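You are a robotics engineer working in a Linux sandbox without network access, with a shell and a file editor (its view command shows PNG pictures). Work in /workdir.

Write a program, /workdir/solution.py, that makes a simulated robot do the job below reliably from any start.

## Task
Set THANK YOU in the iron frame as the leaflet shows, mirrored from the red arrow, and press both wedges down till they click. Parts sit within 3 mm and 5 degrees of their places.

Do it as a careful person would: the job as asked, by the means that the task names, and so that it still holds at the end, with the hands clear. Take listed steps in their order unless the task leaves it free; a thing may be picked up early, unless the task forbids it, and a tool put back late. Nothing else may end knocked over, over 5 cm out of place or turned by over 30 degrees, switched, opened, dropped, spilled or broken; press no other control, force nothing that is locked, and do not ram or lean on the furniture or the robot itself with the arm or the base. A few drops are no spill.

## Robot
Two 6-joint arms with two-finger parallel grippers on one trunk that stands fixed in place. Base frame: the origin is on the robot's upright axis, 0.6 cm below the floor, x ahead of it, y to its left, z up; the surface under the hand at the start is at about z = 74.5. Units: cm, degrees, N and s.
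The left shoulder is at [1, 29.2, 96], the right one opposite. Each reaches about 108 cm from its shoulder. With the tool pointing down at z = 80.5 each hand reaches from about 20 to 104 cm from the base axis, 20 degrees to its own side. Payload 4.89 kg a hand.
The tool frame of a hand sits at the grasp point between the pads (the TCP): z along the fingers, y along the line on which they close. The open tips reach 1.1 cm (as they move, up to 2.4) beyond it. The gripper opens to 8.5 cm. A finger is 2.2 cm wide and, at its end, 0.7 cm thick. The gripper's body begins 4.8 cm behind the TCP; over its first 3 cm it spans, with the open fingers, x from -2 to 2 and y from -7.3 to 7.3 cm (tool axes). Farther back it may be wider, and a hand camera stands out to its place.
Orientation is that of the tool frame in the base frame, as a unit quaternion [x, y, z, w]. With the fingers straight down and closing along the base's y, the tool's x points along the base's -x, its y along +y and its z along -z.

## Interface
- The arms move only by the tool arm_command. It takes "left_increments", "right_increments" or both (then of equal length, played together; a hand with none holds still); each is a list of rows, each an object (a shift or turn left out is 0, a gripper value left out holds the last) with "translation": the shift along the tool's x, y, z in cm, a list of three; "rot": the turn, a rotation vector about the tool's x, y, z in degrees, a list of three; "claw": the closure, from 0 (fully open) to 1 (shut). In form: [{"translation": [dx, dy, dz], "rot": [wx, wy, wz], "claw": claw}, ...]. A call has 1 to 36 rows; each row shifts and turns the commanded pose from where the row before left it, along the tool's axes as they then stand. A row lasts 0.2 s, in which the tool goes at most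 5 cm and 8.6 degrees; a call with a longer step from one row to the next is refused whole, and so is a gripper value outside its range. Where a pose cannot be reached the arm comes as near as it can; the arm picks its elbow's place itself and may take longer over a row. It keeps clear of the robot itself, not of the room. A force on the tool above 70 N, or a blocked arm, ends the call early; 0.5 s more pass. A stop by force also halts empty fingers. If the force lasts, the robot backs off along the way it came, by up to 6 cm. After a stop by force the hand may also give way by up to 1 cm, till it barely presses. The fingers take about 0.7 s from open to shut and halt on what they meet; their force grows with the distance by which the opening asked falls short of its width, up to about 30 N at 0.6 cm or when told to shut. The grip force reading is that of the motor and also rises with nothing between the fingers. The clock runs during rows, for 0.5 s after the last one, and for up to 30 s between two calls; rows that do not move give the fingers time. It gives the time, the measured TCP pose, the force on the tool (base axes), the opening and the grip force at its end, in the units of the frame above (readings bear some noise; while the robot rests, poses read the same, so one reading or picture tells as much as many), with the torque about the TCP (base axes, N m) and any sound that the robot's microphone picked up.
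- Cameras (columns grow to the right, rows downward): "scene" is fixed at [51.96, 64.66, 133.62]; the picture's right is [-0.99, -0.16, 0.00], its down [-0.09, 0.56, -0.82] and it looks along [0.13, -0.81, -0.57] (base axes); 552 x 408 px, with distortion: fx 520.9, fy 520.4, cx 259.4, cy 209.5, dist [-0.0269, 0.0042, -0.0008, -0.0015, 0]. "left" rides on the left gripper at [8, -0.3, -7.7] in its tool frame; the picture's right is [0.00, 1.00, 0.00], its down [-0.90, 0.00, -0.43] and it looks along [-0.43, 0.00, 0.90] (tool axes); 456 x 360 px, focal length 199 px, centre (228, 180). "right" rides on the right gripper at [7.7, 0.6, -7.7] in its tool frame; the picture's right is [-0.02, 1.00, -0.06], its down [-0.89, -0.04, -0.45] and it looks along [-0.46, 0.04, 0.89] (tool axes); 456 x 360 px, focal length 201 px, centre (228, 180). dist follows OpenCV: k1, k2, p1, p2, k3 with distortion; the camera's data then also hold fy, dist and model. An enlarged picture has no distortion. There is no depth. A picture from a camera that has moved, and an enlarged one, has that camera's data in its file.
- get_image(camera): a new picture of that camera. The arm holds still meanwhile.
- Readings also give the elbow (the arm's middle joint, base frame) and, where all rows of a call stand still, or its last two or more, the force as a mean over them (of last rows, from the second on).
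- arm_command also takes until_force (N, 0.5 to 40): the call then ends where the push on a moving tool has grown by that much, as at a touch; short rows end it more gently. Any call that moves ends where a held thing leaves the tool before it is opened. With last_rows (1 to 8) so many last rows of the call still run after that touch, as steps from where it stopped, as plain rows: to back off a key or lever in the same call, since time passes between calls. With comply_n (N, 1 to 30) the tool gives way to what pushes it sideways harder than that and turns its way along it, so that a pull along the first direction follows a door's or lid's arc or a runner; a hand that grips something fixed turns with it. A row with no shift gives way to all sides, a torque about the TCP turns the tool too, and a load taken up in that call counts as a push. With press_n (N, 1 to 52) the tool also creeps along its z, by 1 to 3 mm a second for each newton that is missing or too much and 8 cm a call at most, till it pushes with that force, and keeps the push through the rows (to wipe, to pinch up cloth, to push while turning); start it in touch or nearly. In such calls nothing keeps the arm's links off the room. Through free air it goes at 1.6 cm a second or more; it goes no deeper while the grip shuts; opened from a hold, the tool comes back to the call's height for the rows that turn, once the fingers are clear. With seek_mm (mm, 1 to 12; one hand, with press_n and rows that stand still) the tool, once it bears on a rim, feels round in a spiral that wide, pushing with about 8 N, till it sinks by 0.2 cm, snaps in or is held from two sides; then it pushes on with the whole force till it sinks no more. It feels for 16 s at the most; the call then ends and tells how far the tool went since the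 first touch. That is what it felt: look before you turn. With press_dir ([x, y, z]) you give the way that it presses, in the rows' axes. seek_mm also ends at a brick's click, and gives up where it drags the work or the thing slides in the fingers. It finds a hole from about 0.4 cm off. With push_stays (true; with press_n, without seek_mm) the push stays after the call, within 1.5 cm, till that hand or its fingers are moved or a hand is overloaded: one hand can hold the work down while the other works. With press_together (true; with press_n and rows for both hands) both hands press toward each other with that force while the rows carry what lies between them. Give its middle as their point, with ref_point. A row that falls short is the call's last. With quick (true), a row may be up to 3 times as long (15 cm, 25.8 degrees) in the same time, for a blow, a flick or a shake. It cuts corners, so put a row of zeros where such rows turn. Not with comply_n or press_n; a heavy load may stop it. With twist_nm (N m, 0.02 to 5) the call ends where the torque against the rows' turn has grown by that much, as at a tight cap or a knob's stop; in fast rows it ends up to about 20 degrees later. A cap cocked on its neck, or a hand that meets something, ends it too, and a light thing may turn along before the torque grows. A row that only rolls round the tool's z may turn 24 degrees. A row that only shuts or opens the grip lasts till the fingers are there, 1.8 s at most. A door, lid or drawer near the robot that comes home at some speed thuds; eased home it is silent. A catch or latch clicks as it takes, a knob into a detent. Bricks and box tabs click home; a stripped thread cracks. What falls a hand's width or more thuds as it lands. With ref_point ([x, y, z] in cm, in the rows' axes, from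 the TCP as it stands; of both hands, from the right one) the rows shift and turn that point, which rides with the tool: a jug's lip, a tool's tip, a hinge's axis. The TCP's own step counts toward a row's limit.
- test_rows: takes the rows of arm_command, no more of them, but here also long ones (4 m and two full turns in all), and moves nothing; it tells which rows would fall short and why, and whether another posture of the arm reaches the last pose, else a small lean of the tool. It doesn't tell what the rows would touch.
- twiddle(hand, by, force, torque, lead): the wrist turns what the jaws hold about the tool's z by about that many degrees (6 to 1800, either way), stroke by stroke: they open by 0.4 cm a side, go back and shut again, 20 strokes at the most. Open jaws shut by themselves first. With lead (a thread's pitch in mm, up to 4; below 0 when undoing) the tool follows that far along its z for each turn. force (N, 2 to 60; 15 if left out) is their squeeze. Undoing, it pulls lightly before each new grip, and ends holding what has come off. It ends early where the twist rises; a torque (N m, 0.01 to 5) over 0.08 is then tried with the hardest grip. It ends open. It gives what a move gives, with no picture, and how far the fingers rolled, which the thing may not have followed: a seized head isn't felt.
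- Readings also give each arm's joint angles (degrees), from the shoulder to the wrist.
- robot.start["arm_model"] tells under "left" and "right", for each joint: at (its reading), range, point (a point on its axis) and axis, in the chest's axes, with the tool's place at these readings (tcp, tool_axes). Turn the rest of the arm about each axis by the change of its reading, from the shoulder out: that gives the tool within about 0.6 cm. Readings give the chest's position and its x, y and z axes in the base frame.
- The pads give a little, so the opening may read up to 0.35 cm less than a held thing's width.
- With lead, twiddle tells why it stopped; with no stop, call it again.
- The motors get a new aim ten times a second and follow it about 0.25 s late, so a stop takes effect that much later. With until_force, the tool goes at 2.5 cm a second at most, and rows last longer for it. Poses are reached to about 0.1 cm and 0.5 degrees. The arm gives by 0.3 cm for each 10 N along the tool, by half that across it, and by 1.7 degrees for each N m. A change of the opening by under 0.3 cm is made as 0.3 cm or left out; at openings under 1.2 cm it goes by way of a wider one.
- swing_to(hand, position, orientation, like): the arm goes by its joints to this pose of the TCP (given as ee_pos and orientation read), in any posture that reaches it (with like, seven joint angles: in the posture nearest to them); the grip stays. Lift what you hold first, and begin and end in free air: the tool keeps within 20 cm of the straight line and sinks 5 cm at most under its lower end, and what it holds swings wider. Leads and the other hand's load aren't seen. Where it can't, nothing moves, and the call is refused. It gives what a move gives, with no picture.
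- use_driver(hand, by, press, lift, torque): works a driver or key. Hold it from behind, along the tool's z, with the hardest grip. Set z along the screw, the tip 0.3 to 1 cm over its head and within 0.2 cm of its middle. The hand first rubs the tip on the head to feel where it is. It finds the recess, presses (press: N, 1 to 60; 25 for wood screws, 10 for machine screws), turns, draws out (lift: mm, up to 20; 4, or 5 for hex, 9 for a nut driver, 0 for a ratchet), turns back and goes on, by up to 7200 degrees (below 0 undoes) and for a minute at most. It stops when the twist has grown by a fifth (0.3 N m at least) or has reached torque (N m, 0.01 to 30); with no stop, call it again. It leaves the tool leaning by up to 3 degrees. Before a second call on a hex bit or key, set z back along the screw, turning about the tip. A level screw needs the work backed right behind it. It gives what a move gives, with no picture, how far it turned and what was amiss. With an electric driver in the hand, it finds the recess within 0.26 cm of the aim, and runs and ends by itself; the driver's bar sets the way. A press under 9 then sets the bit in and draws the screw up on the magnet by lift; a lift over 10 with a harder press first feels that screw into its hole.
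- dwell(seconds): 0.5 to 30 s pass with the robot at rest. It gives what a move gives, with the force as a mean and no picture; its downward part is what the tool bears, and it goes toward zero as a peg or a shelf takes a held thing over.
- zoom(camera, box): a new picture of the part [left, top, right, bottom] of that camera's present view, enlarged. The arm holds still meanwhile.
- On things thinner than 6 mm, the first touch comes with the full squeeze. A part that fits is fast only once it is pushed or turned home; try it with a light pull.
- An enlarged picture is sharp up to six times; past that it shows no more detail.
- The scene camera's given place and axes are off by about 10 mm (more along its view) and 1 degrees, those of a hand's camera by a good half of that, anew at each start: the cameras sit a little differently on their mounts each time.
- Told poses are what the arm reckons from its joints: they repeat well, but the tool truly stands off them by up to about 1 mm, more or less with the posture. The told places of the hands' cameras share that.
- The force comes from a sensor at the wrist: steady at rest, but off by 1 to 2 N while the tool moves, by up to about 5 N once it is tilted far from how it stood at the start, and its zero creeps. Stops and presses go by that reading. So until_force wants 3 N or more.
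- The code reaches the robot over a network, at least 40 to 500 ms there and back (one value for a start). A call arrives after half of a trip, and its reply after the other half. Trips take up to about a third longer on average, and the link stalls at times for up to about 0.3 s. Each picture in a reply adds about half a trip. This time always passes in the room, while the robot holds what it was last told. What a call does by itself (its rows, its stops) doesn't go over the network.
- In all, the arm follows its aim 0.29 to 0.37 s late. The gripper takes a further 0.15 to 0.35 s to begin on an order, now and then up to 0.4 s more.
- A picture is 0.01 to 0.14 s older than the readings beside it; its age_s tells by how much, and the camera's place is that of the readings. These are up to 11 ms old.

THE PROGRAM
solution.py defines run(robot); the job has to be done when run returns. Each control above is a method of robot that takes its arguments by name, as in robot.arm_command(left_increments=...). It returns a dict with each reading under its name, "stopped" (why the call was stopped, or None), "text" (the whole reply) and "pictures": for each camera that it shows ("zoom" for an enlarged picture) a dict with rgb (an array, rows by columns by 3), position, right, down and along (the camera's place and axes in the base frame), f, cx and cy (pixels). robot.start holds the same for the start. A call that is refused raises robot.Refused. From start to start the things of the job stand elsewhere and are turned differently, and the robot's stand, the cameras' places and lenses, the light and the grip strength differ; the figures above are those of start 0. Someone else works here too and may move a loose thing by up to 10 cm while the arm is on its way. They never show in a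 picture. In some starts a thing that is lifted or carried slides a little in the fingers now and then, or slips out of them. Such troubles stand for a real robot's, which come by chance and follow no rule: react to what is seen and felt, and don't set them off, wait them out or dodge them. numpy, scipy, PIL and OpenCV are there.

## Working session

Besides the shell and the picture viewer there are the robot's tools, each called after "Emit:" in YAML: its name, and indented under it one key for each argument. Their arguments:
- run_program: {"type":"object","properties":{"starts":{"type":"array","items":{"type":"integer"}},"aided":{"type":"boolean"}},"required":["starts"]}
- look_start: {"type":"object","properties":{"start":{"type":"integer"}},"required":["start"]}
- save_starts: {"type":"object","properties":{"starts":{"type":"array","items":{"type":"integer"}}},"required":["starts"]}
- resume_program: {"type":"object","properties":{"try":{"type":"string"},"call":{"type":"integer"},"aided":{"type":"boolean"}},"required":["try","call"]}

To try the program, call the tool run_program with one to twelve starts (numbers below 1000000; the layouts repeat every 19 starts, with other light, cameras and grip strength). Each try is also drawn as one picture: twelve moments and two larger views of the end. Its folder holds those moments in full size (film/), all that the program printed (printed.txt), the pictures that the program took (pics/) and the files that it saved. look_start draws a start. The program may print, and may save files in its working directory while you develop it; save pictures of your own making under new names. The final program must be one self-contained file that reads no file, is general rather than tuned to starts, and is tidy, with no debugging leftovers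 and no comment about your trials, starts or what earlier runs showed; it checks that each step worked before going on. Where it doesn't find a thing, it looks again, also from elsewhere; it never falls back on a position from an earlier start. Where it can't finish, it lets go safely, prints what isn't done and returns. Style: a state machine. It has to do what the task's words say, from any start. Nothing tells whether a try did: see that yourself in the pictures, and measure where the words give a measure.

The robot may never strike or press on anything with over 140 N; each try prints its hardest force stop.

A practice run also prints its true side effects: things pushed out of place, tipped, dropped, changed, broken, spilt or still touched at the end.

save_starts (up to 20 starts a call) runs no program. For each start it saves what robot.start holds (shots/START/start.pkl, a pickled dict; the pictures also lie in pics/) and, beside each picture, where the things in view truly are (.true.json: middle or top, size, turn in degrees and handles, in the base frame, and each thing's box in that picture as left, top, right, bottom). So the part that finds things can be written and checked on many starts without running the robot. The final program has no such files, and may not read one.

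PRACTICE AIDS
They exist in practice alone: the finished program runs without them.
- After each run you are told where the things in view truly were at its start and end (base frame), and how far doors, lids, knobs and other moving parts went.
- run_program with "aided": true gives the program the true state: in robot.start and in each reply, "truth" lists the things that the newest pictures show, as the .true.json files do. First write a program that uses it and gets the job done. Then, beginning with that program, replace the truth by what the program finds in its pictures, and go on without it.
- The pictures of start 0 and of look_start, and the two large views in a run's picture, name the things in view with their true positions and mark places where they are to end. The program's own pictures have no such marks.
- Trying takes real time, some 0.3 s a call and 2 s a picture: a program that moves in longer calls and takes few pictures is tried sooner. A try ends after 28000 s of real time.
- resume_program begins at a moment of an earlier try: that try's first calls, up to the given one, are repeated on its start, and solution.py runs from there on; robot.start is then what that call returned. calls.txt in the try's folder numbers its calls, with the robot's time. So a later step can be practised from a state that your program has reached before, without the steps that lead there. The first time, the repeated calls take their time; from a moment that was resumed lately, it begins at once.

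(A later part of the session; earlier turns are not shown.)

Emit:
run_program:
  starts: [1,3,7,9,12,16,21,24]
  aided: true

```text
start 1: the program ran to its end; ended at 122 s after 79 calls; force stops 0; side effects: none; picture: runs/008_start1/film.png
truly, at the start (base frame, cm): letter t block middle [72.7, -23.0, 75.8], turned -119.0 degrees; letter h block middle [60.8, 10.8, 75.8], turned 107.0 degrees; letter a block middle [92.3, -12.7, 75.8], turned 111.0 degrees; letter n block middle [88.6, 24.0, 75.5], turned -16.0 degrees; letter k block middle [64.9, -1.0, 75.8], turned 37.0 degrees; letter y block middle [87.1, -6.3, 75.8], turned 84.0 degrees; letter o block middle [62.0, 23.7, 75.8], turned 105.0 degrees; letter u block middle [73.8, -15.3, 75.8], turned 154.0 degrees; sprig block middle [58.5, 34.8, 75.8], turned -46.0 degrees; brass wedge middle [80.9, -22.7, 75.7], turned 139.0 degrees; brass wedge middle [89.1, -23.5, 75.7], turned -34.0 degrees; letter e block middle [80.1, -8.2, 75.7], turned -78.0 degrees; letter l block middle [80.0, 25.6, 75.8], turned -71.0 degrees; iron type frame middle [76.2, 7.8, 75.4], turned -76.0 degrees; green project board middle [75.7, 7.7, 74.2], turned -76.0 degrees
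truly, at the end (base frame, cm): letter t block middle [72.7, -23.0, 75.8], turned -119.0 degrees; letter h block middle [60.8, 10.8, 75.8], turned 107.0 degrees; letter a block middle [92.3, -12.7, 75.8], turned 111.0 degrees; letter n block middle [88.6, 24.0, 75.5], turned -16.0 degrees; letter k block middle [64.9, -1.0, 75.8], turned 37.0 degrees; letter y block middle [87.1, -6.3, 75.8], turned 84.0 degrees; letter o block middle [62.0, 23.7, 75.8], turned 105.0 degrees; letter u block middle [73.8, -15.3, 75.8], turned 154.0 degrees; sprig block middle [58.5, 34.8, 75.8], turned -46.0 degrees; brass wedge middle [80.9, -22.7, 75.7], turned 139.0 degrees; brass wedge middle [89.1, -23.5, 75.7], turned -34.0 degrees; beech feed block middle [53.4, 82.6, 76.2], turned -73.0 degrees
match 0.57 fit 0.8
d4 0.95 d3 0.92 d3 0.95 d4 0.93 d4 0.92 d2 0.97 d3 0.87 right [ 0.52  0.55 -0.03] [-0.1  -0.64  0.55] [76.25  7.8  76.41] -76.46 20.37 [0.14 0.12 0.12 0.1  0.36 0.11 1.96] [0.95 1.03 1.02]
d2 0.99 d5 0.91 d7 0.96 d4 0.98 d5 0.93 d5 0.92 d5 0.94 left [ 0.24 -0.23  1.07] [-0.09  0.58  0.03] [76.2   7.75 76.2 ] -76.24 20.4 [0.08 0.37 0.19 0.19 0.2  0.12 0.09] [0.94 1.01 1.05]
[([76.2, 7.8, 75.4], [20.4, 12.8, 1.7], -76.0, [74.6, 76.3])]

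start 3: the program ran to its end; ended at 99 s after 79 calls; force stops 0; side effects: none; picture: runs/008_start3/film.png
truly, at the start (base frame, cm): letter t block middle [78.0, -9.7, 75.7], turned -47.0 degrees; letter h block middle [47.3, -2.2, 75.8], turned 59.0 degrees; letter a block middle [77.8, -21.0, 75.6], turned 51.0 degrees; letter n block middle [75.5, 24.6, 75.1], turned 98.0 degrees; letter k block middle [48.0, -17.0, 75.6], turned 53.0 degrees; letter y block middle [52.5, 29.8, 75.9], turned -31.0 degrees; letter o block middle [66.7, -23.6, 75.1], turned 74.0 degrees; letter u block middle [74.1, 34.6, 75.6], turned 38.0 degrees; sprig block middle [57.6, 41.1, 75.9], turned -138.0 degrees; brass wedge middle [75.7, 16.7, 75.5], turned 125.0 degrees; brass wedge middle [54.6, -19.8, 75.8], turned -154.0 degrees; iron type frame middle [61.0, 13.1, 75.6], turned -84.0 degrees; green project board middle [60.6, 13.1, 74.4], turned -84.0 degrees; letter l block middle [67.1, 29.3, 76.0], turned -79.0 degrees; letter e block middle [62.5, -2.4, 76.0], turned -86.0 degrees; greeting leaflet middle [90.3, 15.9, 87.3], turned -84.0 degrees
truly, at the end (base frame, cm): letter t block middle [78.0, -9.7, 75.7], turned -47.0 degrees; letter h block middle [47.3, -2.2, 75.8], turned 59.0 degrees; letter a block middle [77.8, -21.0, 75.6], turned 51.0 degrees; letter n block middle [75.5, 24.6, 75.1], turned 98.0 degrees; letter k block middle [48.0, -17.0, 75.6], turned 53.0 degrees; letter y block middle [52.5, 29.8, 75.9], turned -31.0 degrees; letter o block middle [66.7, -23.6, 75.1], turned 74.0 degrees; letter u block middle [74.1, 34.6, 75.6], turned 38.0 degrees; sprig block middle [57.6, 41.1, 75.9], turned -138.0 degrees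; brass wedge middle [75.7, 16.7, 75.5], turned 125.0 degrees; brass wedge middle [54.6, -19.8, 75.8], turned -154.0 degrees
match 0.75 fit 0.83
d3 0.98 d3 0.94 d2 0.94 d2 0.87 d4 0.95 d3 0.98 d3 0.94 right [0.42 0.14 0.77] [ 0.27 -0.05  0.69] [61.06 13.08 76.25] -84.67 18.25 [0.19 0.14 0.08 0.29 0.31 0.16 1.36] [0.99 1.01 0.99]
d3 0.98 d4 0.96 d6 0.94 d3 0.97 d2 0.95 d5 0.93 d4 0.87 left [ 0.03  0.31 -0.44] [-0.21  0.22  0.02] [61.07 13.15 76.3 ] -84.62 18.41 [0.14 0.2  0.28 0.31 0.13 0.21 0.23] [1.04 1.02 0.95]
[([61.0, 13.1, 75.6], [18.4, 11.5, 1.5], -84.0, [74.8, 76.3])]

start 7: the program ran to its end; ended at 107 s after 79 calls; force stops 0; side effects: none; picture: runs/008_start7/film.png
truly, at the start (base frame, cm): letter t block middle [73.9, -33.2, 75.1], turned 73.0 degrees; letter h block middle [79.4, 3.8, 75.9], turned 12.0 degrees; letter a block middle [80.2, 33.9, 75.9], turned -17.0 degrees; letter n block middle [52.9, 15.8, 75.5], turned -164.0 degrees; letter k block middle [85.1, -19.3, 75.5], turned 163.0 degrees; letter y block middle [72.2, 29.2, 75.9], turned 130.0 degrees; letter o block middle [60.5, -26.3, 75.9], turned 2.0 degrees; letter u block middle [77.3, 39.0, 75.5], turned -70.0 degrees; sprig block middle [65.1, 28.4, 75.9], turned -175.0 degrees; brass wedge middle [80.8, -3.6, 75.7], turned 141.0 degrees; brass wedge middle [74.4, -26.6, 75.7], turned 172.0 degrees; letter e block middle [69.5, -11.4, 75.8], turned -92.0 degrees; iron type frame middle [69.4, 3.9, 75.5], turned -90.0 degrees; green project board middle [68.9, 3.9, 74.2], turned -90.0 degrees; letter l block middle [77.0, 19.3, 75.8], turned -85.0 degrees
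truly, at the end (base frame, cm): letter t block middle [73.9, -33.2, 75.1], turned 73.0 degrees; letter h block middle [79.4, 3.8, 75.9], turned 12.0 degrees; letter a block middle [80.2, 33.9, 75.9], turned -17.0 degrees; letter n block middle [52.9, 15.8, 75.5], turned -164.0 degrees; letter k block middle [85.1, -19.3, 75.5], turned 163.0 degrees; letter y block middle [72.2, 29.2, 75.9], turned 130.0 degrees; letter o block middle [60.5, -26.3, 75.9], turned 2.0 degrees; letter u block middle [77.3, 39.0, 75.5], turned -70.0 degrees; sprig block middle [65.1, 28.4, 75.9], turned -175.0 degrees; brass wedge middle [80.8, -3.6, 75.7], turned 141.0 degrees; brass wedge middle [74.4, -26.6, 75.7], turned 172.0 degrees
match 0.49 fit 0.97
d4 0.99 d4 0.91 d3 0.89 d5 0.96 d3 0.99 d3 0.99 d1 0.96 right [-0.79 -0.3   1.99] [-0.09 -0.26 -0.4 ] [69.37  3.87 76.24] -89.63 20.75 [0.19 0.36 0.27 0.57 0.12 0.23 0.17] [1.03 0.92 1.05]
d5 0.98 d3 0.87 d6 0.97 d5 0.99 d3 0.98 d5 0.94 d4 0.93 left [ 0.07  0.18 -0.85] [-0.01  0.12  0.47] [69.32  3.86 76.29] -89.71 20.75 [0.13 0.12 0.26 0.13 0.11 0.21 0.2 ] [1.02 0.93 1.05]
[([69.4, 3.9, 75.5], [20.7, 13.0, 1.7], -90.0, [74.6, 76.3])]

start 9: the program ran to its end; ended at 125 s after 79 calls; force stops 0; side effects: none; picture: runs/008_start9/film.png
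truly, at the start (base frame, cm): letter t block middle [54.4, -12.2, 76.0], turned 178.0 degrees; letter h block middle [51.0, -18.8, 76.0], turned 146.0 degrees; letter a block middle [53.2, 36.3, 76.0], turned 38.0 degrees; letter n block middle [45.6, 11.0, 75.6], turned 162.0 degrees; letter k block middle [72.4, 17.0, 76.0], turned 168.0 degrees; letter y block middle [45.4, 31.3, 75.6], turned -169.0 degrees; letter o block middle [69.7, -19.0, 76.0], turned -27.0 degrees; letter u block middle [76.2, -10.3, 76.0], turned -86.0 degrees; sprig block middle [56.2, 46.2, 75.7], turned -17.0 degrees; brass wedge middle [63.9, -12.0, 75.9], turned -129.0 degrees; brass wedge middle [76.7, -17.2, 75.9], turned 63.0 degrees; letter e block middle [63.0, -5.7, 76.0], turned -90.0 degrees; letter l block middle [69.3, 26.4, 76.0], turned -83.0 degrees; iron type frame middle [62.4, 10.2, 75.6], turned -88.0 degrees; green project board middle [61.9, 10.2, 74.5], turned -88.0 degrees; greeting leaflet middle [88.9, 15.4, 87.4], turned -86.0 degrees
truly, at the end (base frame, cm): letter a block middle [53.2, 36.3, 76.0], turned 38.0 degrees; letter n block middle [45.6, 11.0, 75.6], turned 162.0 degrees; letter k block middle [72.4, 17.0, 76.0], turned 168.0 degrees; letter y block middle [45.4, 31.3, 75.6], turned -169.0 degrees; letter u block middle [76.2, -10.3, 76.0], turned -86.0 degrees; sprig block middle [56.2, 46.2, 75.7], turned -17.0 degrees; brass wedge middle [76.7, -17.2, 75.9], turned 63.0 degrees
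match 0.77 fit 0.99
d5 0.97 d2 0.98 d3 0.88 d2 0.94 d8 0.99 d6 1.0 d6 0.94 right [-0.13 -1.11 -0.09] [ 0.39 -0.43  0.39] [62.29 10.21 76.38] -88.15 18.33 [0.37 0.31 0.29 0.44 0.24 0.38 1.5 ] [1.01 1.   0.99]
d3 0.98 d3 0.95 d4 0.99 d4 0.98 d4 0.96 d4 0.96 d4 0.95 left [-0.35  0.42 -0.26] [0.13 0.11 0.17] [62.29 10.22 76.39] -87.73 18.5 [0.39 0.15 0.15 0.16 0.32 0.33 2.02] [1.02 1.   0.99]
[([62.4, 10.2, 75.6], [18.6, 11.6, 1.5], -88.0, [74.9, 76.4])]

start 12: the program ran to its end; ended at 125 s after 81 calls; force stops 0; side effects: none; picture: runs/008_start12/film.png
truly, at the start (base frame, cm): letter t block middle [58.3, 3.8, 75.7], turned -16.0 degrees; letter h block middle [75.7, -1.5, 75.7], turned 4.0 degrees; letter a block middle [81.4, 6.8, 75.7], turned 63.0 degrees; letter n block middle [53.2, -49.1, 75.7], turned -156.0 degrees; letter k block middle [57.9, -5.1, 75.7], turned -157.0 degrees; letter y block middle [52.9, -42.3, 75.7], turned -135.0 degrees; letter o block middle [70.3, -58.9, 75.0], turned -179.0 degrees; letter u block middle [82.8, -16.4, 75.6], turned 136.0 degrees; sprig block middle [50.3, -20.0, 75.6], turned -74.0 degrees; brass wedge middle [79.9, -33.8, 74.7], turned -3.0 degrees; brass wedge middle [78.8, -26.6, 75.6], turned 9.0 degrees; letter l block middle [78.1, -6.7, 75.9], turned -99.0 degrees; letter e block middle [62.9, -35.0, 75.9], turned -106.0 degrees; iron type frame middle [66.7, -19.9, 75.4], turned -104.0 degrees; green project board middle [66.3, -19.8, 74.2], turned -104.0 degrees
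truly, at the end (base frame, cm): letter t block middle [58.3, 3.8, 75.7], turned -16.0 degrees; letter h block middle [75.7, -1.5, 75.7], turned 4.0 degrees; letter a block middle [81.4, 6.8, 75.7], turned 63.0 degrees; letter n block middle [53.2, -49.1, 75.7], turned -156.0 degrees; letter k block middle [57.9, -5.1, 75.7], turned -157.0 degrees; letter y block middle [52.9, -42.3, 75.7], turned -135.0 degrees; letter o block middle [70.3, -58.9, 75.0], turned -179.0 degrees; letter u block middle [82.8, -16.4, 75.6], turned 136.0 degrees; sprig block middle [50.3, -20.0, 75.6], turned -74.0 degrees; brass wedge middle [79.9, -33.8, 74.7], turned -3.0 degrees; brass wedge middle [78.8, -26.6, 75.6], turned 9.0 degrees
match 0.74 fit 0.94
d3 0.97 d4 0.98 d2 0.94 d6 0.94 d0 0.96 d8 0.99 d4 0.98 right [-0.   -0.35 -0.38] [-0.29  0.42 -0.01] [ 66.65 -19.89  76.16] -104.22 18.55 [0.13 0.2  0.46 0.23 0.18 0.23 0.65] [0.98 0.95 1.07]
d4 0.98 d7 0.97 d6 0.92 d7 0.97 d5 0.96 d5 0.93 d5 0.95 left [-0.42 -0.19  0.7 ] [ 0.56 -0.48 -0.43] [ 66.67 -19.81  76.23] -104.15 18.54 [0.11 0.46 1.67 0.23 0.15 0.42 0.26] [0.95 0.94 1.1 ]
[([66.7, -19.9, 75.4], [18.6, 11.7, 1.5], -104.0, [74.6, 76.1])]

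start 16: the program ran to its end; ended at 105 s after 84 calls; force stops 0; side effects: none; picture: runs/008_start16/film.png
truly, at the start (base frame, cm): letter t block middle [93.8, -12.1, 76.2], turned 59.0 degrees; letter h block middle [84.9, 46.6, 76.6], turned 137.0 degrees; letter a block middle [62.6, -6.3, 76.5], turned 140.0 degrees; letter n block middle [58.7, 42.6, 76.4], turned -50.0 degrees; letter k block middle [79.3, -20.2, 76.3], turned -146.0 degrees; letter y block middle [59.2, 32.7, 76.3], turned 157.0 degrees; letter o block middle [87.2, 13.6, 76.6], turned 120.0 degrees; letter u block middle [76.9, 51.6, 76.4], turned -55.0 degrees; sprig block middle [64.2, 18.8, 76.6], turned -166.0 degrees; brass wedge middle [86.5, 19.2, 76.5], turned 89.0 degrees; brass wedge middle [86.4, -5.3, 76.5], turned 145.0 degrees; letter e block middle [77.3, 0.0, 76.6], turned -88.0 degrees; iron type frame middle [76.3, 15.8, 76.2], turned -86.0 degrees; green project board middle [75.8, 15.8, 75.0], turned -86.0 degrees
truly, at the end (base frame, cm): letter t block middle [93.8, -12.1, 76.2], turned 59.0 degrees; letter h block middle [84.9, 46.6, 76.6], turned 137.0 degrees; letter a block middle [62.6, -6.3, 76.5], turned 140.0 degrees; letter n block middle [58.7, 42.6, 76.4], turned -50.0 degrees; letter k block middle [79.3, -20.2, 76.3], turned -146.0 degrees; letter y block middle [59.2, 32.7, 76.3], turned 157.0 degrees; letter o block middle [87.2, 13.6, 76.6], turned 120.0 degrees; letter u block middle [76.9, 51.6, 76.4], turned -55.0 degrees; sprig block middle [64.2, 18.8, 76.6], turned -166.0 degrees; brass wedge middle [86.5, 19.2, 76.5], turned 89.0 degrees; brass wedge middle [86.4, -5.3, 76.5], turned 145.0 degrees
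match 0.38 fit 0.26
match 0.7 fit 0.79
d4 0.94 d2 0.91 d1 0.99 d2 0.92 d8 0.92 d5 0.87 d4 0.91 left [-0.3   0.08 -0.99] [ 0.15 -0.16  1.03] [76.21 15.87 77.07] -86.67 19.64 [0.41 0.33 0.11 0.44 0.33 0.41 0.28] [0.97 1.04 0.99]
d6 0.99 d1 0.95 d4 0.9 d4 0.85 d3 0.95 d2 0.99 d2 0.84 right [ 0.21 -0.13 -0.55] [-1.03 -0.37 -0.21] [76.25 15.97 77.01] -86.15 19.82 [0.77 0.23 0.31 0.3  0.15 0.33 0.75] [0.89 1.05 1.06]
[([76.3, 15.8, 76.2], [19.8, 12.4, 1.6], -86.0, [75.4, 77.1])]

start 21: the program ran to its end; ended at 105 s after 79 calls; force stops 0; side effects: none; picture: runs/008_start21/film.png
truly, at the start (base frame, cm): letter t block middle [54.4, -5.3, 76.6], turned -65.0 degrees; letter h block middle [50.4, 5.5, 76.3], turned -75.0 degrees; letter a block middle [73.5, 23.8, 76.6], turned 44.0 degrees; letter n block middle [62.2, -24.0, 76.6], turned 111.0 degrees; letter k block middle [59.1, 28.7, 76.6], turned 15.0 degrees; letter y block middle [52.2, -19.7, 76.6], turned 43.0 degrees; letter o block middle [78.6, -18.8, 76.4], turned 144.0 degrees; letter u block middle [66.3, 33.1, 76.2], turned -94.0 degrees; sprig block middle [61.5, 17.1, 76.6], turned 96.0 degrees; brass wedge middle [80.0, -5.2, 76.3], turned 62.0 degrees; brass wedge middle [52.8, 2.1, 76.5], turned -10.0 degrees; letter e block middle [64.2, -17.8, 76.6], turned -98.0 degrees; iron type frame middle [65.7, -2.4, 76.2], turned -96.0 degrees; green project board middle [65.2, -2.3, 75.0], turned -96.0 degrees; letter l block middle [74.8, 12.3, 76.5], turned -91.0 degrees; beech feed block middle [69.5, 72.8, 77.1], turned -134.0 degrees
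truly, at the end (base frame, cm): letter a block middle [73.5, 23.8, 76.6], turned 44.0 degrees; letter k block middle [59.1, 28.7, 76.6], turned 15.0 degrees; letter o block middle [78.6, -18.8, 76.4], turned 144.0 degrees; letter u block middle [66.3, 33.1, 76.2], turned -94.0 degrees; sprig block middle [61.5, 17.1, 76.6], turned 96.0 degrees; brass wedge middle [80.0, -5.2, 76.3], turned 62.0 degrees; beech feed block middle [69.5, 72.8, 77.1], turned -134.0 degrees
match 0.62 fit 0.98
d5 1.0 d5 0.96 d3 0.93 d5 0.97 d6 0.98 d5 0.99 d4 0.93 right [-0.19  0.32  1.01] [ 0.17 -0.09  0.36] [65.75 -2.27 77.02] -95.53 19.77 [0.15 0.26 0.11 0.12 0.19 0.15 0.38] [0.93 1.02 1.06]
d2 0.94 d1 0.94 d2 0.99 d3 0.98 d3 0.98 d2 0.95 d3 0.92 left [-0.74 -0.35  0.  ] [-0.36 -0.17 -0.25] [65.78 -2.28 77.06] -95.61 19.79 [0.13 0.11 0.18 0.15 0.32 0.12 0.36] [0.91 1.02 1.07]
[([65.7, -2.4, 76.2], [19.8, 12.4, 1.6], -96.0, [75.4, 77.0])]

start 24: the program ran to its end; ended at 116 s after 83 calls; force stops 0; side effects: none; picture: runs/008_start24/film.png
truly, at the start (base frame, cm): letter t block middle [35.7, -68.8, 75.0], turned -60.0 degrees; letter h block middle [39.3, -63.2, 75.0], turned 5.0 degrees; letter a block middle [52.0, -15.8, 75.0], turned 122.0 degrees; letter n block middle [51.3, -60.9, 75.0], turned -53.0 degrees; letter k block middle [72.8, -24.7, 75.0], turned 127.0 degrees; letter y block middle [33.4, -61.4, 75.0], turned 12.0 degrees; letter o block middle [55.6, -55.1, 75.0], turned 158.0 degrees; letter u block middle [58.3, -14.0, 75.0], turned 56.0 degrees; sprig block middle [72.4, -17.1, 75.0], turned 24.0 degrees; brass wedge middle [34.6, -35.4, 74.0], turned -42.0 degrees; brass wedge middle [34.7, -50.2, 74.9], turned 88.0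 degrees; letter e block middle [43.5, -53.2, 74.9], turned -123.0 degrees; iron type frame middle [51.5, -39.8, 74.6], turned -121.0 degrees; green project board middle [51.1, -39.5, 73.5], turned -121.0 degrees; letter l block middle [65.9, -30.2, 75.0], turned -116.0 degrees; greeting leaflet middle [78.0, -47.7, 86.3], turned -119.0 degrees
truly, at the end (base frame, cm): letter t block middle [35.7, -68.8, 75.0], turned -60.0 degrees; letter h block middle [39.3, -63.2, 75.0], turned 5.0 degrees; letter a block middle [52.0, -15.8, 75.0], turned 122.0 degrees; letter n block middle [51.3, -60.9, 75.0], turned -53.0 degrees; letter k block middle [72.8, -24.7, 75.0], turned 127.0 degrees; letter y block middle [33.4, -61.4, 75.0], turned 12.0 degrees; letter o block middle [55.6, -55.1, 75.0], turned 158.0 degrees; letter u block middle [58.3, -14.0, 75.0], turned 56.0 degrees; sprig block middle [72.4, -17.1, 75.0], turned 24.0 degrees; brass wedge middle [34.6, -35.4, 74.0], turned -42.0 degrees; brass wedge middle [34.7, -50.2, 74.9], turned 88.0 degrees; letter e block middle [43.5, -53.2, 74.9], turned -123.0 degrees; iron type frame middle [51.5, -39.8, 74.6], turned -121.0 degrees; green project board middle [51.1, -39.5, 73.5], turned -121.0 degrees
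match 0.79 fit 0.84
d3 0.98 d7 0.98 d3 0.96 d5 0.91 d7 0.94 d3 0.98 d4 0.94 right [-0.25  0.57 -0.56] [ 0.2  -0.04  0.94] [ 51.52 -39.78  75.35] -121.8 18.97 [0.22 0.31 0.22 0.11 0.08 0.11 0.5 ] [1.   1.01 1.  ]
d4 0.99 d3 0.98 d5 0.86 d4 0.9 d2 1.0 d0 0.97 d3 0.91 left [0.02 0.11 0.08] [-0.18  0.43 -0.14] [ 51.5  -39.79  75.52] -120.67 18.94 [0.22 0.87 2.56 0.97 0.46 0.39 0.47] [0.97 1.   1.03]
[([51.5, -39.8, 74.6], [19.0, 11.9, 1.6], -121.0, [73.8, 75.4])]
```

```bash
cd /workdir && ls && ls dev dev/src runs && cat dev/src/1_geometry.py
```

```text
dev
mont.py
pics
runs
shots
solution.py
start0
tmp
dev:
base0.py
collect.py
fing.py
fit0.py
fit1.py
fit2.py
src

dev/src:
1_geometry.py
2_vision.py
4_arm.py

runs:
002_start1
003_start4
005_start0
006_start0
007_start4
007_start5
008_start1
008_start12
008_start16
008_start21
008_start24
008_start3
008_start7
008_start9
"""Sets THANK YOU in the iron type frame and locks both rows with the brass wedges.

Models of the frame and of the parts are fitted to enlarged pictures of the hand cameras, a
planner picks grasps (and regrasps on the board where needed), and the state machine in `Job`
moves one part after the other, checking each step. Units: cm, degrees, N.
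"""
import itertools
from collections import Counter, namedtuple
from functools import cached_property, lru_cache

import cv2
import numpy as np
from scipy import ndimage
from scipy.optimize import least_squares
from scipy.spatial.transform import Rotation

# ------------------------------------------------------------------------------------------------
# Geometry. A pose is a 4 x 4 matrix.

UP = np.array([0.0, 0.0, 1.0])
CORNERS = np.array(list(itertools.product((-1.0, 1.0), repeat=3)))
SQUARE = np.array([[1.0, 1.0], [-1.0, 1.0], [-1.0, -1.0], [1.0, -1.0]])
inverse = np.linalg.inv


def length(vectors):
    return np.linalg.norm(vectors, axis=-1)


def unit(vectors):
    return vectors / np.maximum(length(vectors), 1e-9)[..., None]


def wrapped(angle):
    return (angle + 180.0) % 360.0 - 180.0


def bearing(vector):
    return np.degrees(np.arctan2(vector[1], vector[0]))


def shift(vector):
    pose = np.eye(4)
    pose[:3, 3] = vector
    return pose


def turn(x=0.0, y=0.0, z=0.0):
    """The turn by the rotation vector (x, y, z)."""
    pose = np.eye(4)
    pose[:3, :3] = cv2.Rodrigues(np.radians([x, y, z]))[0]
    return pose


def turn_vector(pose):
    return Rotation.from_matrix(pose[:3, :3]).as_rotvec(degrees=True)


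def placed(pose, position):
    """The orientation of `pose` at another position."""
    return shift(position - pose[:3, 3]) @ pose


def carry(pose, points):
    return np.asarray(points, float) @ pose[:3, :3].T + pose[:3, 3]


def tilt(pose):
    return np.degrees(np.arccos(np.clip(pose[2, 2], -1.0, 1.0)))


def at_height(points, z):
    return np.column_stack([points, np.full(len(points), z)])


class Box(namedtuple("Box", "pose half")):
    def corners(self):
        return carry(self.pose, CORNERS * self.half)

    def distance(self, points):
        """Signed distance from the box's surface, negative inside."""
        beyond = np.abs(carry(inverse(self.pose), points)) - self.half
        return length(np.maximum(beyond, 0.0)) + np.minimum(beyond.max(axis=-1), 0.0)


# ------------------------------------------------------------------------------------------------
# The kit at scale 1; its true scale is measured. In the axes of the frame and of each part,
# x points to the arrow's end of a row and y to the head of the letters.

FRAME_HALF = np.array([9.75, 6.1])
FRAME_HEIGHT = 1.55
CHANNEL_HALF = np.array([8.155, 1.75])
CHANNEL_DEPTH = 1.0
ROW_Y = (2.75, -2.75)
ARROW = (9.0, 2.75, 0.0)
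ROWS = (("T", "H", "A", "N", "K"), ("Y", "O", "U", "sprig"))
SPARES = ("E", "L")
WEDGE = "wedge"
WIDTHS = {"T": 2.3, "H": 2.9, "A": 3.1, "N": 3.3, "K": 2.7, "Y": 2.5, "O": 3.5, "U": 2.8,
          "sprig": 5.53, "E": 2.45, "L": 2.1, WEDGE: 1.8}
PLAY = 0.03
BEVEL = 0.02
INK_Z = 1.33


def mirrored(half, flip=(-1, 1)):
    return half + [(x * flip[0], y * flip[1]) for x, y in reversed(half)]


def half_turned(half):
    return half + [(-x, -y) for x, y in half]


LEAF = [(-87, 11), (-116, 27), (-137, 62), (-151, 135), (-89, 116), (-54, 94), (-37, 62), (-30, 11)]
STALK = [(-258, 0), (-209, 30), (-173, 42), (-135, 33), (-100, 11)]
STALK += [(x + 120 * pair, y) for pair in range(3) for x, y in LEAF] + [(257, 11)]
GLYPHS = {  # outlines of the mirrored faces, in tenths of a millimetre
    "T": [mirrored([(97, 150), (97, 92), (29, 92), (29, -150)])],
    "H": [mirrored([(69, 29), (69, 150), (127, 150), (127, -150), (69, -150), (69, -29)])],
    "A": [mirrored([(30, 150), (137, -150), (75, -150), (56, -96)]), [(0, 64), (35, -38), (-35, -38)]],
    "N": [half_turned([(147, 150), (80, 150), (-89, -66), (-89, 150), (-147, 150)])],
    "K": [[(117, 150), (59, 150), (59, 36), (-45, 150), (-121, 150), (-13, 29), (-121, -150),
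           (-55, -150), (28, -15), (59, -49), (59, -150), (117, -150)]],
    "Y": [mirrored([(0, 54), (50, 150), (107, 150), (107, 135), (29, -17), (29, -150)])],
    "O": [half_turned(mirrored([(157, 54), (150, 91), (128, 123), (98, 143), (62, 150)])),
          half_turned(mirrored([(99, 54), (89, 81), (65, 92)]))],
    "U": [mirrored([(30, -91), (53, -79), (64, -55), (64, 150), (122, 150), (122, -54), (114, -91),
                    (93, -123), (62, -143), (26, -150)])],
    "sprig": [mirrored(STALK, (1, -1))],
    "E": [mirrored([(-84, 29), (47, 29), (47, 92), (-105, 92), (-105, 150), (105, 150)], (1, -1))],
    "L": [[(87, 150), (29, 150), (29, -92), (-87, -92), (-87, -150), (87, -150)]],
    WEDGE: [],
}
WEDGE_PROFILE = [(-0.52, -1.0), (0.52, -1.0), (0.89, -0.25), (0.89, 1.09), (-0.89, 1.09), (-0.89, -0.25)]

YELLOW, GREEN, LIGHT, PLAIN = range(4)  # what rises across an edge; PLAIN: any change of colour
WOOD, INK = 1, 2

Edges = namedtuple("Edges", "points tangents faces")
Shape = namedtuple("Shape", "body glyph edges half")


def sample_edges(segments, spacing, margin):
    """Points along (start, end, normals of the two adjoining faces) segments."""
    points, tangents, faces = [], [], []
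    for start, end, normals in segments:
        span = length(end - start) - 2 * margin
        count = int(span / spacing + 0.7)
        direction = unit(end - start)
        for index in range(count):
            points.append(start + direction * (margin + span * (index + 0.5) / count))
            tangents.append(direction)
            faces.append(normals)
    return Edges(np.array(points), np.array(tangents), np.array(faces, float))


def sides(ring):
    return zip(ring, np.roll(ring, -1, axis=0))


@lru_cache(maxsize=None)
def part_shape(kind):
    """A part is a prism along y with its foot at z = -1, and a raised glyph on top."""
    if kind == WEDGE:
        profile, half = np.array(WEDGE_PROFILE), np.array([WIDTHS[kind] / 2, 1.68, 1.05])
    else:
        half = np.array([WIDTHS[kind] / 2, 1.7, 1.165])
        profile = SQUARE * (half[0] - BEVEL, 1.0 - BEVEL)
    ring = np.insert(profile, 1, 0.0, axis=1)
    end = np.array([0.0, half[1] - BEVEL, 0.0])
    normals = [unit(np.cross(end, b - a)) for a, b in sides(ring)]
    segments = []
    for index, (a, b) in enumerate(sides(ring)):
        segments += [(a + side, b + side, (normals[index], unit(side))) for side in (end, -end)]
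        segments.append((a - end, a + end, (normals[index], normals[index - 1])))
    glyph = [at_height(np.array(outline) / 100.0, INK_Z) for outline in GLYPHS[kind]]
    segments += [(a, b, (UP, -UP)) for outline in glyph for a, b in sides(outline)]
    return Shape(np.vstack([ring + end, ring - end]), glyph, sample_edges(segments, 0.13, 0.1), half)


@lru_cache(maxsize=None)
def frame_edges():
    """Upper and lower edges of the frame's walls; the first face of each is its wall."""
    segments = []
    for ring, outward, depth in ([(SQUARE * FRAME_HALF, 1, FRAME_HEIGHT)]
                                 + [(SQUARE * CHANNEL_HALF + (0, y), -1, CHANNEL_DEPTH) for y in ROW_Y]):
        for z in (0.0, -depth):
            segments += [(a, b, (outward * unit(np.cross(b - a, UP)), UP))
                         for a, b in sides(at_height(ring, z))]
    return sample_edges(segments, 0.2, 0.5)


class Thing:
    """A model at a pose, with a scale and the share of its edges that its last fit found."""

    def __init__(self, kind, pose, scale, quality=0.0):
        self.kind, self.pose, self.scale, self.quality = kind, pose, scale, quality

    @property
    def position(self):
        return self.pose[:3, 3]

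    def moved(self, pose, scale=None):
        return type(self)(self.kind, pose, scale or self.scale, self.quality)

    def world(self, points):
        return carry(self.pose, np.asarray(points) * self.scale)

    def seen_edges(self, edges, view):
        """Edge points, their pixels, their normals there, and how squarely their faces are seen."""
        rotation = self.pose[:3, :3]
        points = self.world(edges.points)
        pixels = view.project(points)
        along = unit(view.project(points + 0.01 * edges.tangents @ rotation.T) - pixels)
        facing = np.einsum("nfi,ni->nf", edges.faces, unit(view.position - points) @ rotation)
        return points, pixels, along[:, ::-1] * (-1, 1), facing


def fill(image, polygons, value):
    cv2.fillPoly(image, [np.round(polygon * 16).astype(np.int32) for polygon in polygons], value, shift=4)


def hull(pixels):
    return cv2.convexHull(pixels.astype(np.float32))[:, 0]


class Part(Thing):
    """A letter block, the sprig block or a wedge."""

    @property
    def shape(self):
        return part_shape(self.kind)

    def box(self):
        half = self.shape.half
        return Box(self.pose @ shift(UP * (half[2] - 1.0) * self.scale), half * self.scale)

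    def paint(self, view, relief=True):
        """A picture of WOOD and INK labels as the view would show the part."""
        labels = np.zeros(view.seen.shape, np.uint8)
        fill(labels, [hull(view.project(self.world(self.shape.body)))], WOOD)
        faces = [view.project(self.world(outline)) for outline in self.shape.glyph]
        if relief:
            for outline, face in zip(self.shape.glyph, faces):
                foot = view.project(self.world(at_height(outline[:, :2], 1.0)))
                for wall in np.stack([face, np.roll(face, 1, 0), np.roll(foot, 1, 0), foot], axis=1):
                    fill(labels, [wall], WOOD)
        if faces and (view.position - self.world(UP * INK_Z)) @ self.pose[:3, 2] > 0:
            fill(labels, faces, INK)
        return labels

    def outline(self, view):
        """Visible edge points, their normals in the picture and what rises along these."""
        points, pixels, normals, facing = self.seen_edges(self.shape.edges, view)
        labels = self.paint(view)
        step = normals * max(2.0, 0.06 * view.density(self.position))
        ahead, behind = (view.pick(labels, pixels + side) == WOOD for side in (step, -step))
        faces = self.shape.edges.faces
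        crease = ahead & behind & (facing.min(axis=1) > 0.15) & ((faces[:, 0] * faces[:, 1]).sum(axis=1) < 0.7)
        keep = ((ahead != behind) & (facing.max(axis=1) > 0)) | crease
        normals = np.where(ahead[:, None], normals, -normals)
        return points[keep], normals[keep], np.where(crease, PLAIN, YELLOW)[keep]


class Frame(Thing):
    """The iron frame; its origin is the middle of its top face."""

    def box(self):
        return Box(self.pose @ shift(-UP * FRAME_HEIGHT / 2 * self.scale),
                   np.append(FRAME_HALF, FRAME_HEIGHT / 2) * self.scale)

    def paint(self, view):
        """A picture that is 1 on the frame's iron and 2 on the floors of its channels."""
        labels, floors, mouths = np.zeros((3,) + view.seen.shape, np.uint8)
        fill(labels, [hull(view.project(self.box().corners()))], 1)
        for image, z in ((floors, -CHANNEL_DEPTH), (mouths, 0.0)):
            fill(image, [view.project(self.world(at_height(SQUARE * CHANNEL_HALF + (0, y), z)))
                         for y in ROW_Y], 1)
        return labels + floors * mouths

    def outline(self, view):
        edges = frame_edges()
        points, pixels, normals, facing = self.seen_edges(edges, view)
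        wall = facing[:, 0]
        outward = view.project(self.world(edges.points + 0.01 * edges.faces[:, 0])) - pixels
        normals = normals * np.sign((normals * outward).sum(axis=1))[:, None]
        top = edges.points[:, 2] == 0
        outer = (np.abs(edges.points[:, :2]) > FRAME_HALF - 0.01).any(axis=1)
        border = np.where(top, wall < -0.02, wall > 0.02)
        keep = border | (top & (wall > 0.25))
        rises = np.where(border, np.where(outer, GREEN, LIGHT), PLAIN)
        return points[keep], normals[keep], rises[keep]

    def seat(self, slot):
        """The part as it is to sit in the frame."""
        return Part(slot.kind, self.pose @ shift(np.array([slot.x, slot.y, 0.0]) * self.scale), self.scale)


Slot = namedtuple("Slot", "kind x y")


def leaflet_slots():
    """The places in the leaflet's order: each row from the arrow's end, then the wedges."""
    blocks, wedges = [], []
    for kinds, y in zip(ROWS, ROW_Y):
        edge = CHANNEL_HALF[0]
        for kind in kinds + (WEDGE,):
            (wedges if kind == WEDGE else blocks).append(Slot(kind, edge - PLAY - WIDTHS[kind] / 2, y))
            edge -= PLAY + WIDTHS[kind]
    return blocks + wedges


SLOTS = leaflet_slots()
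```

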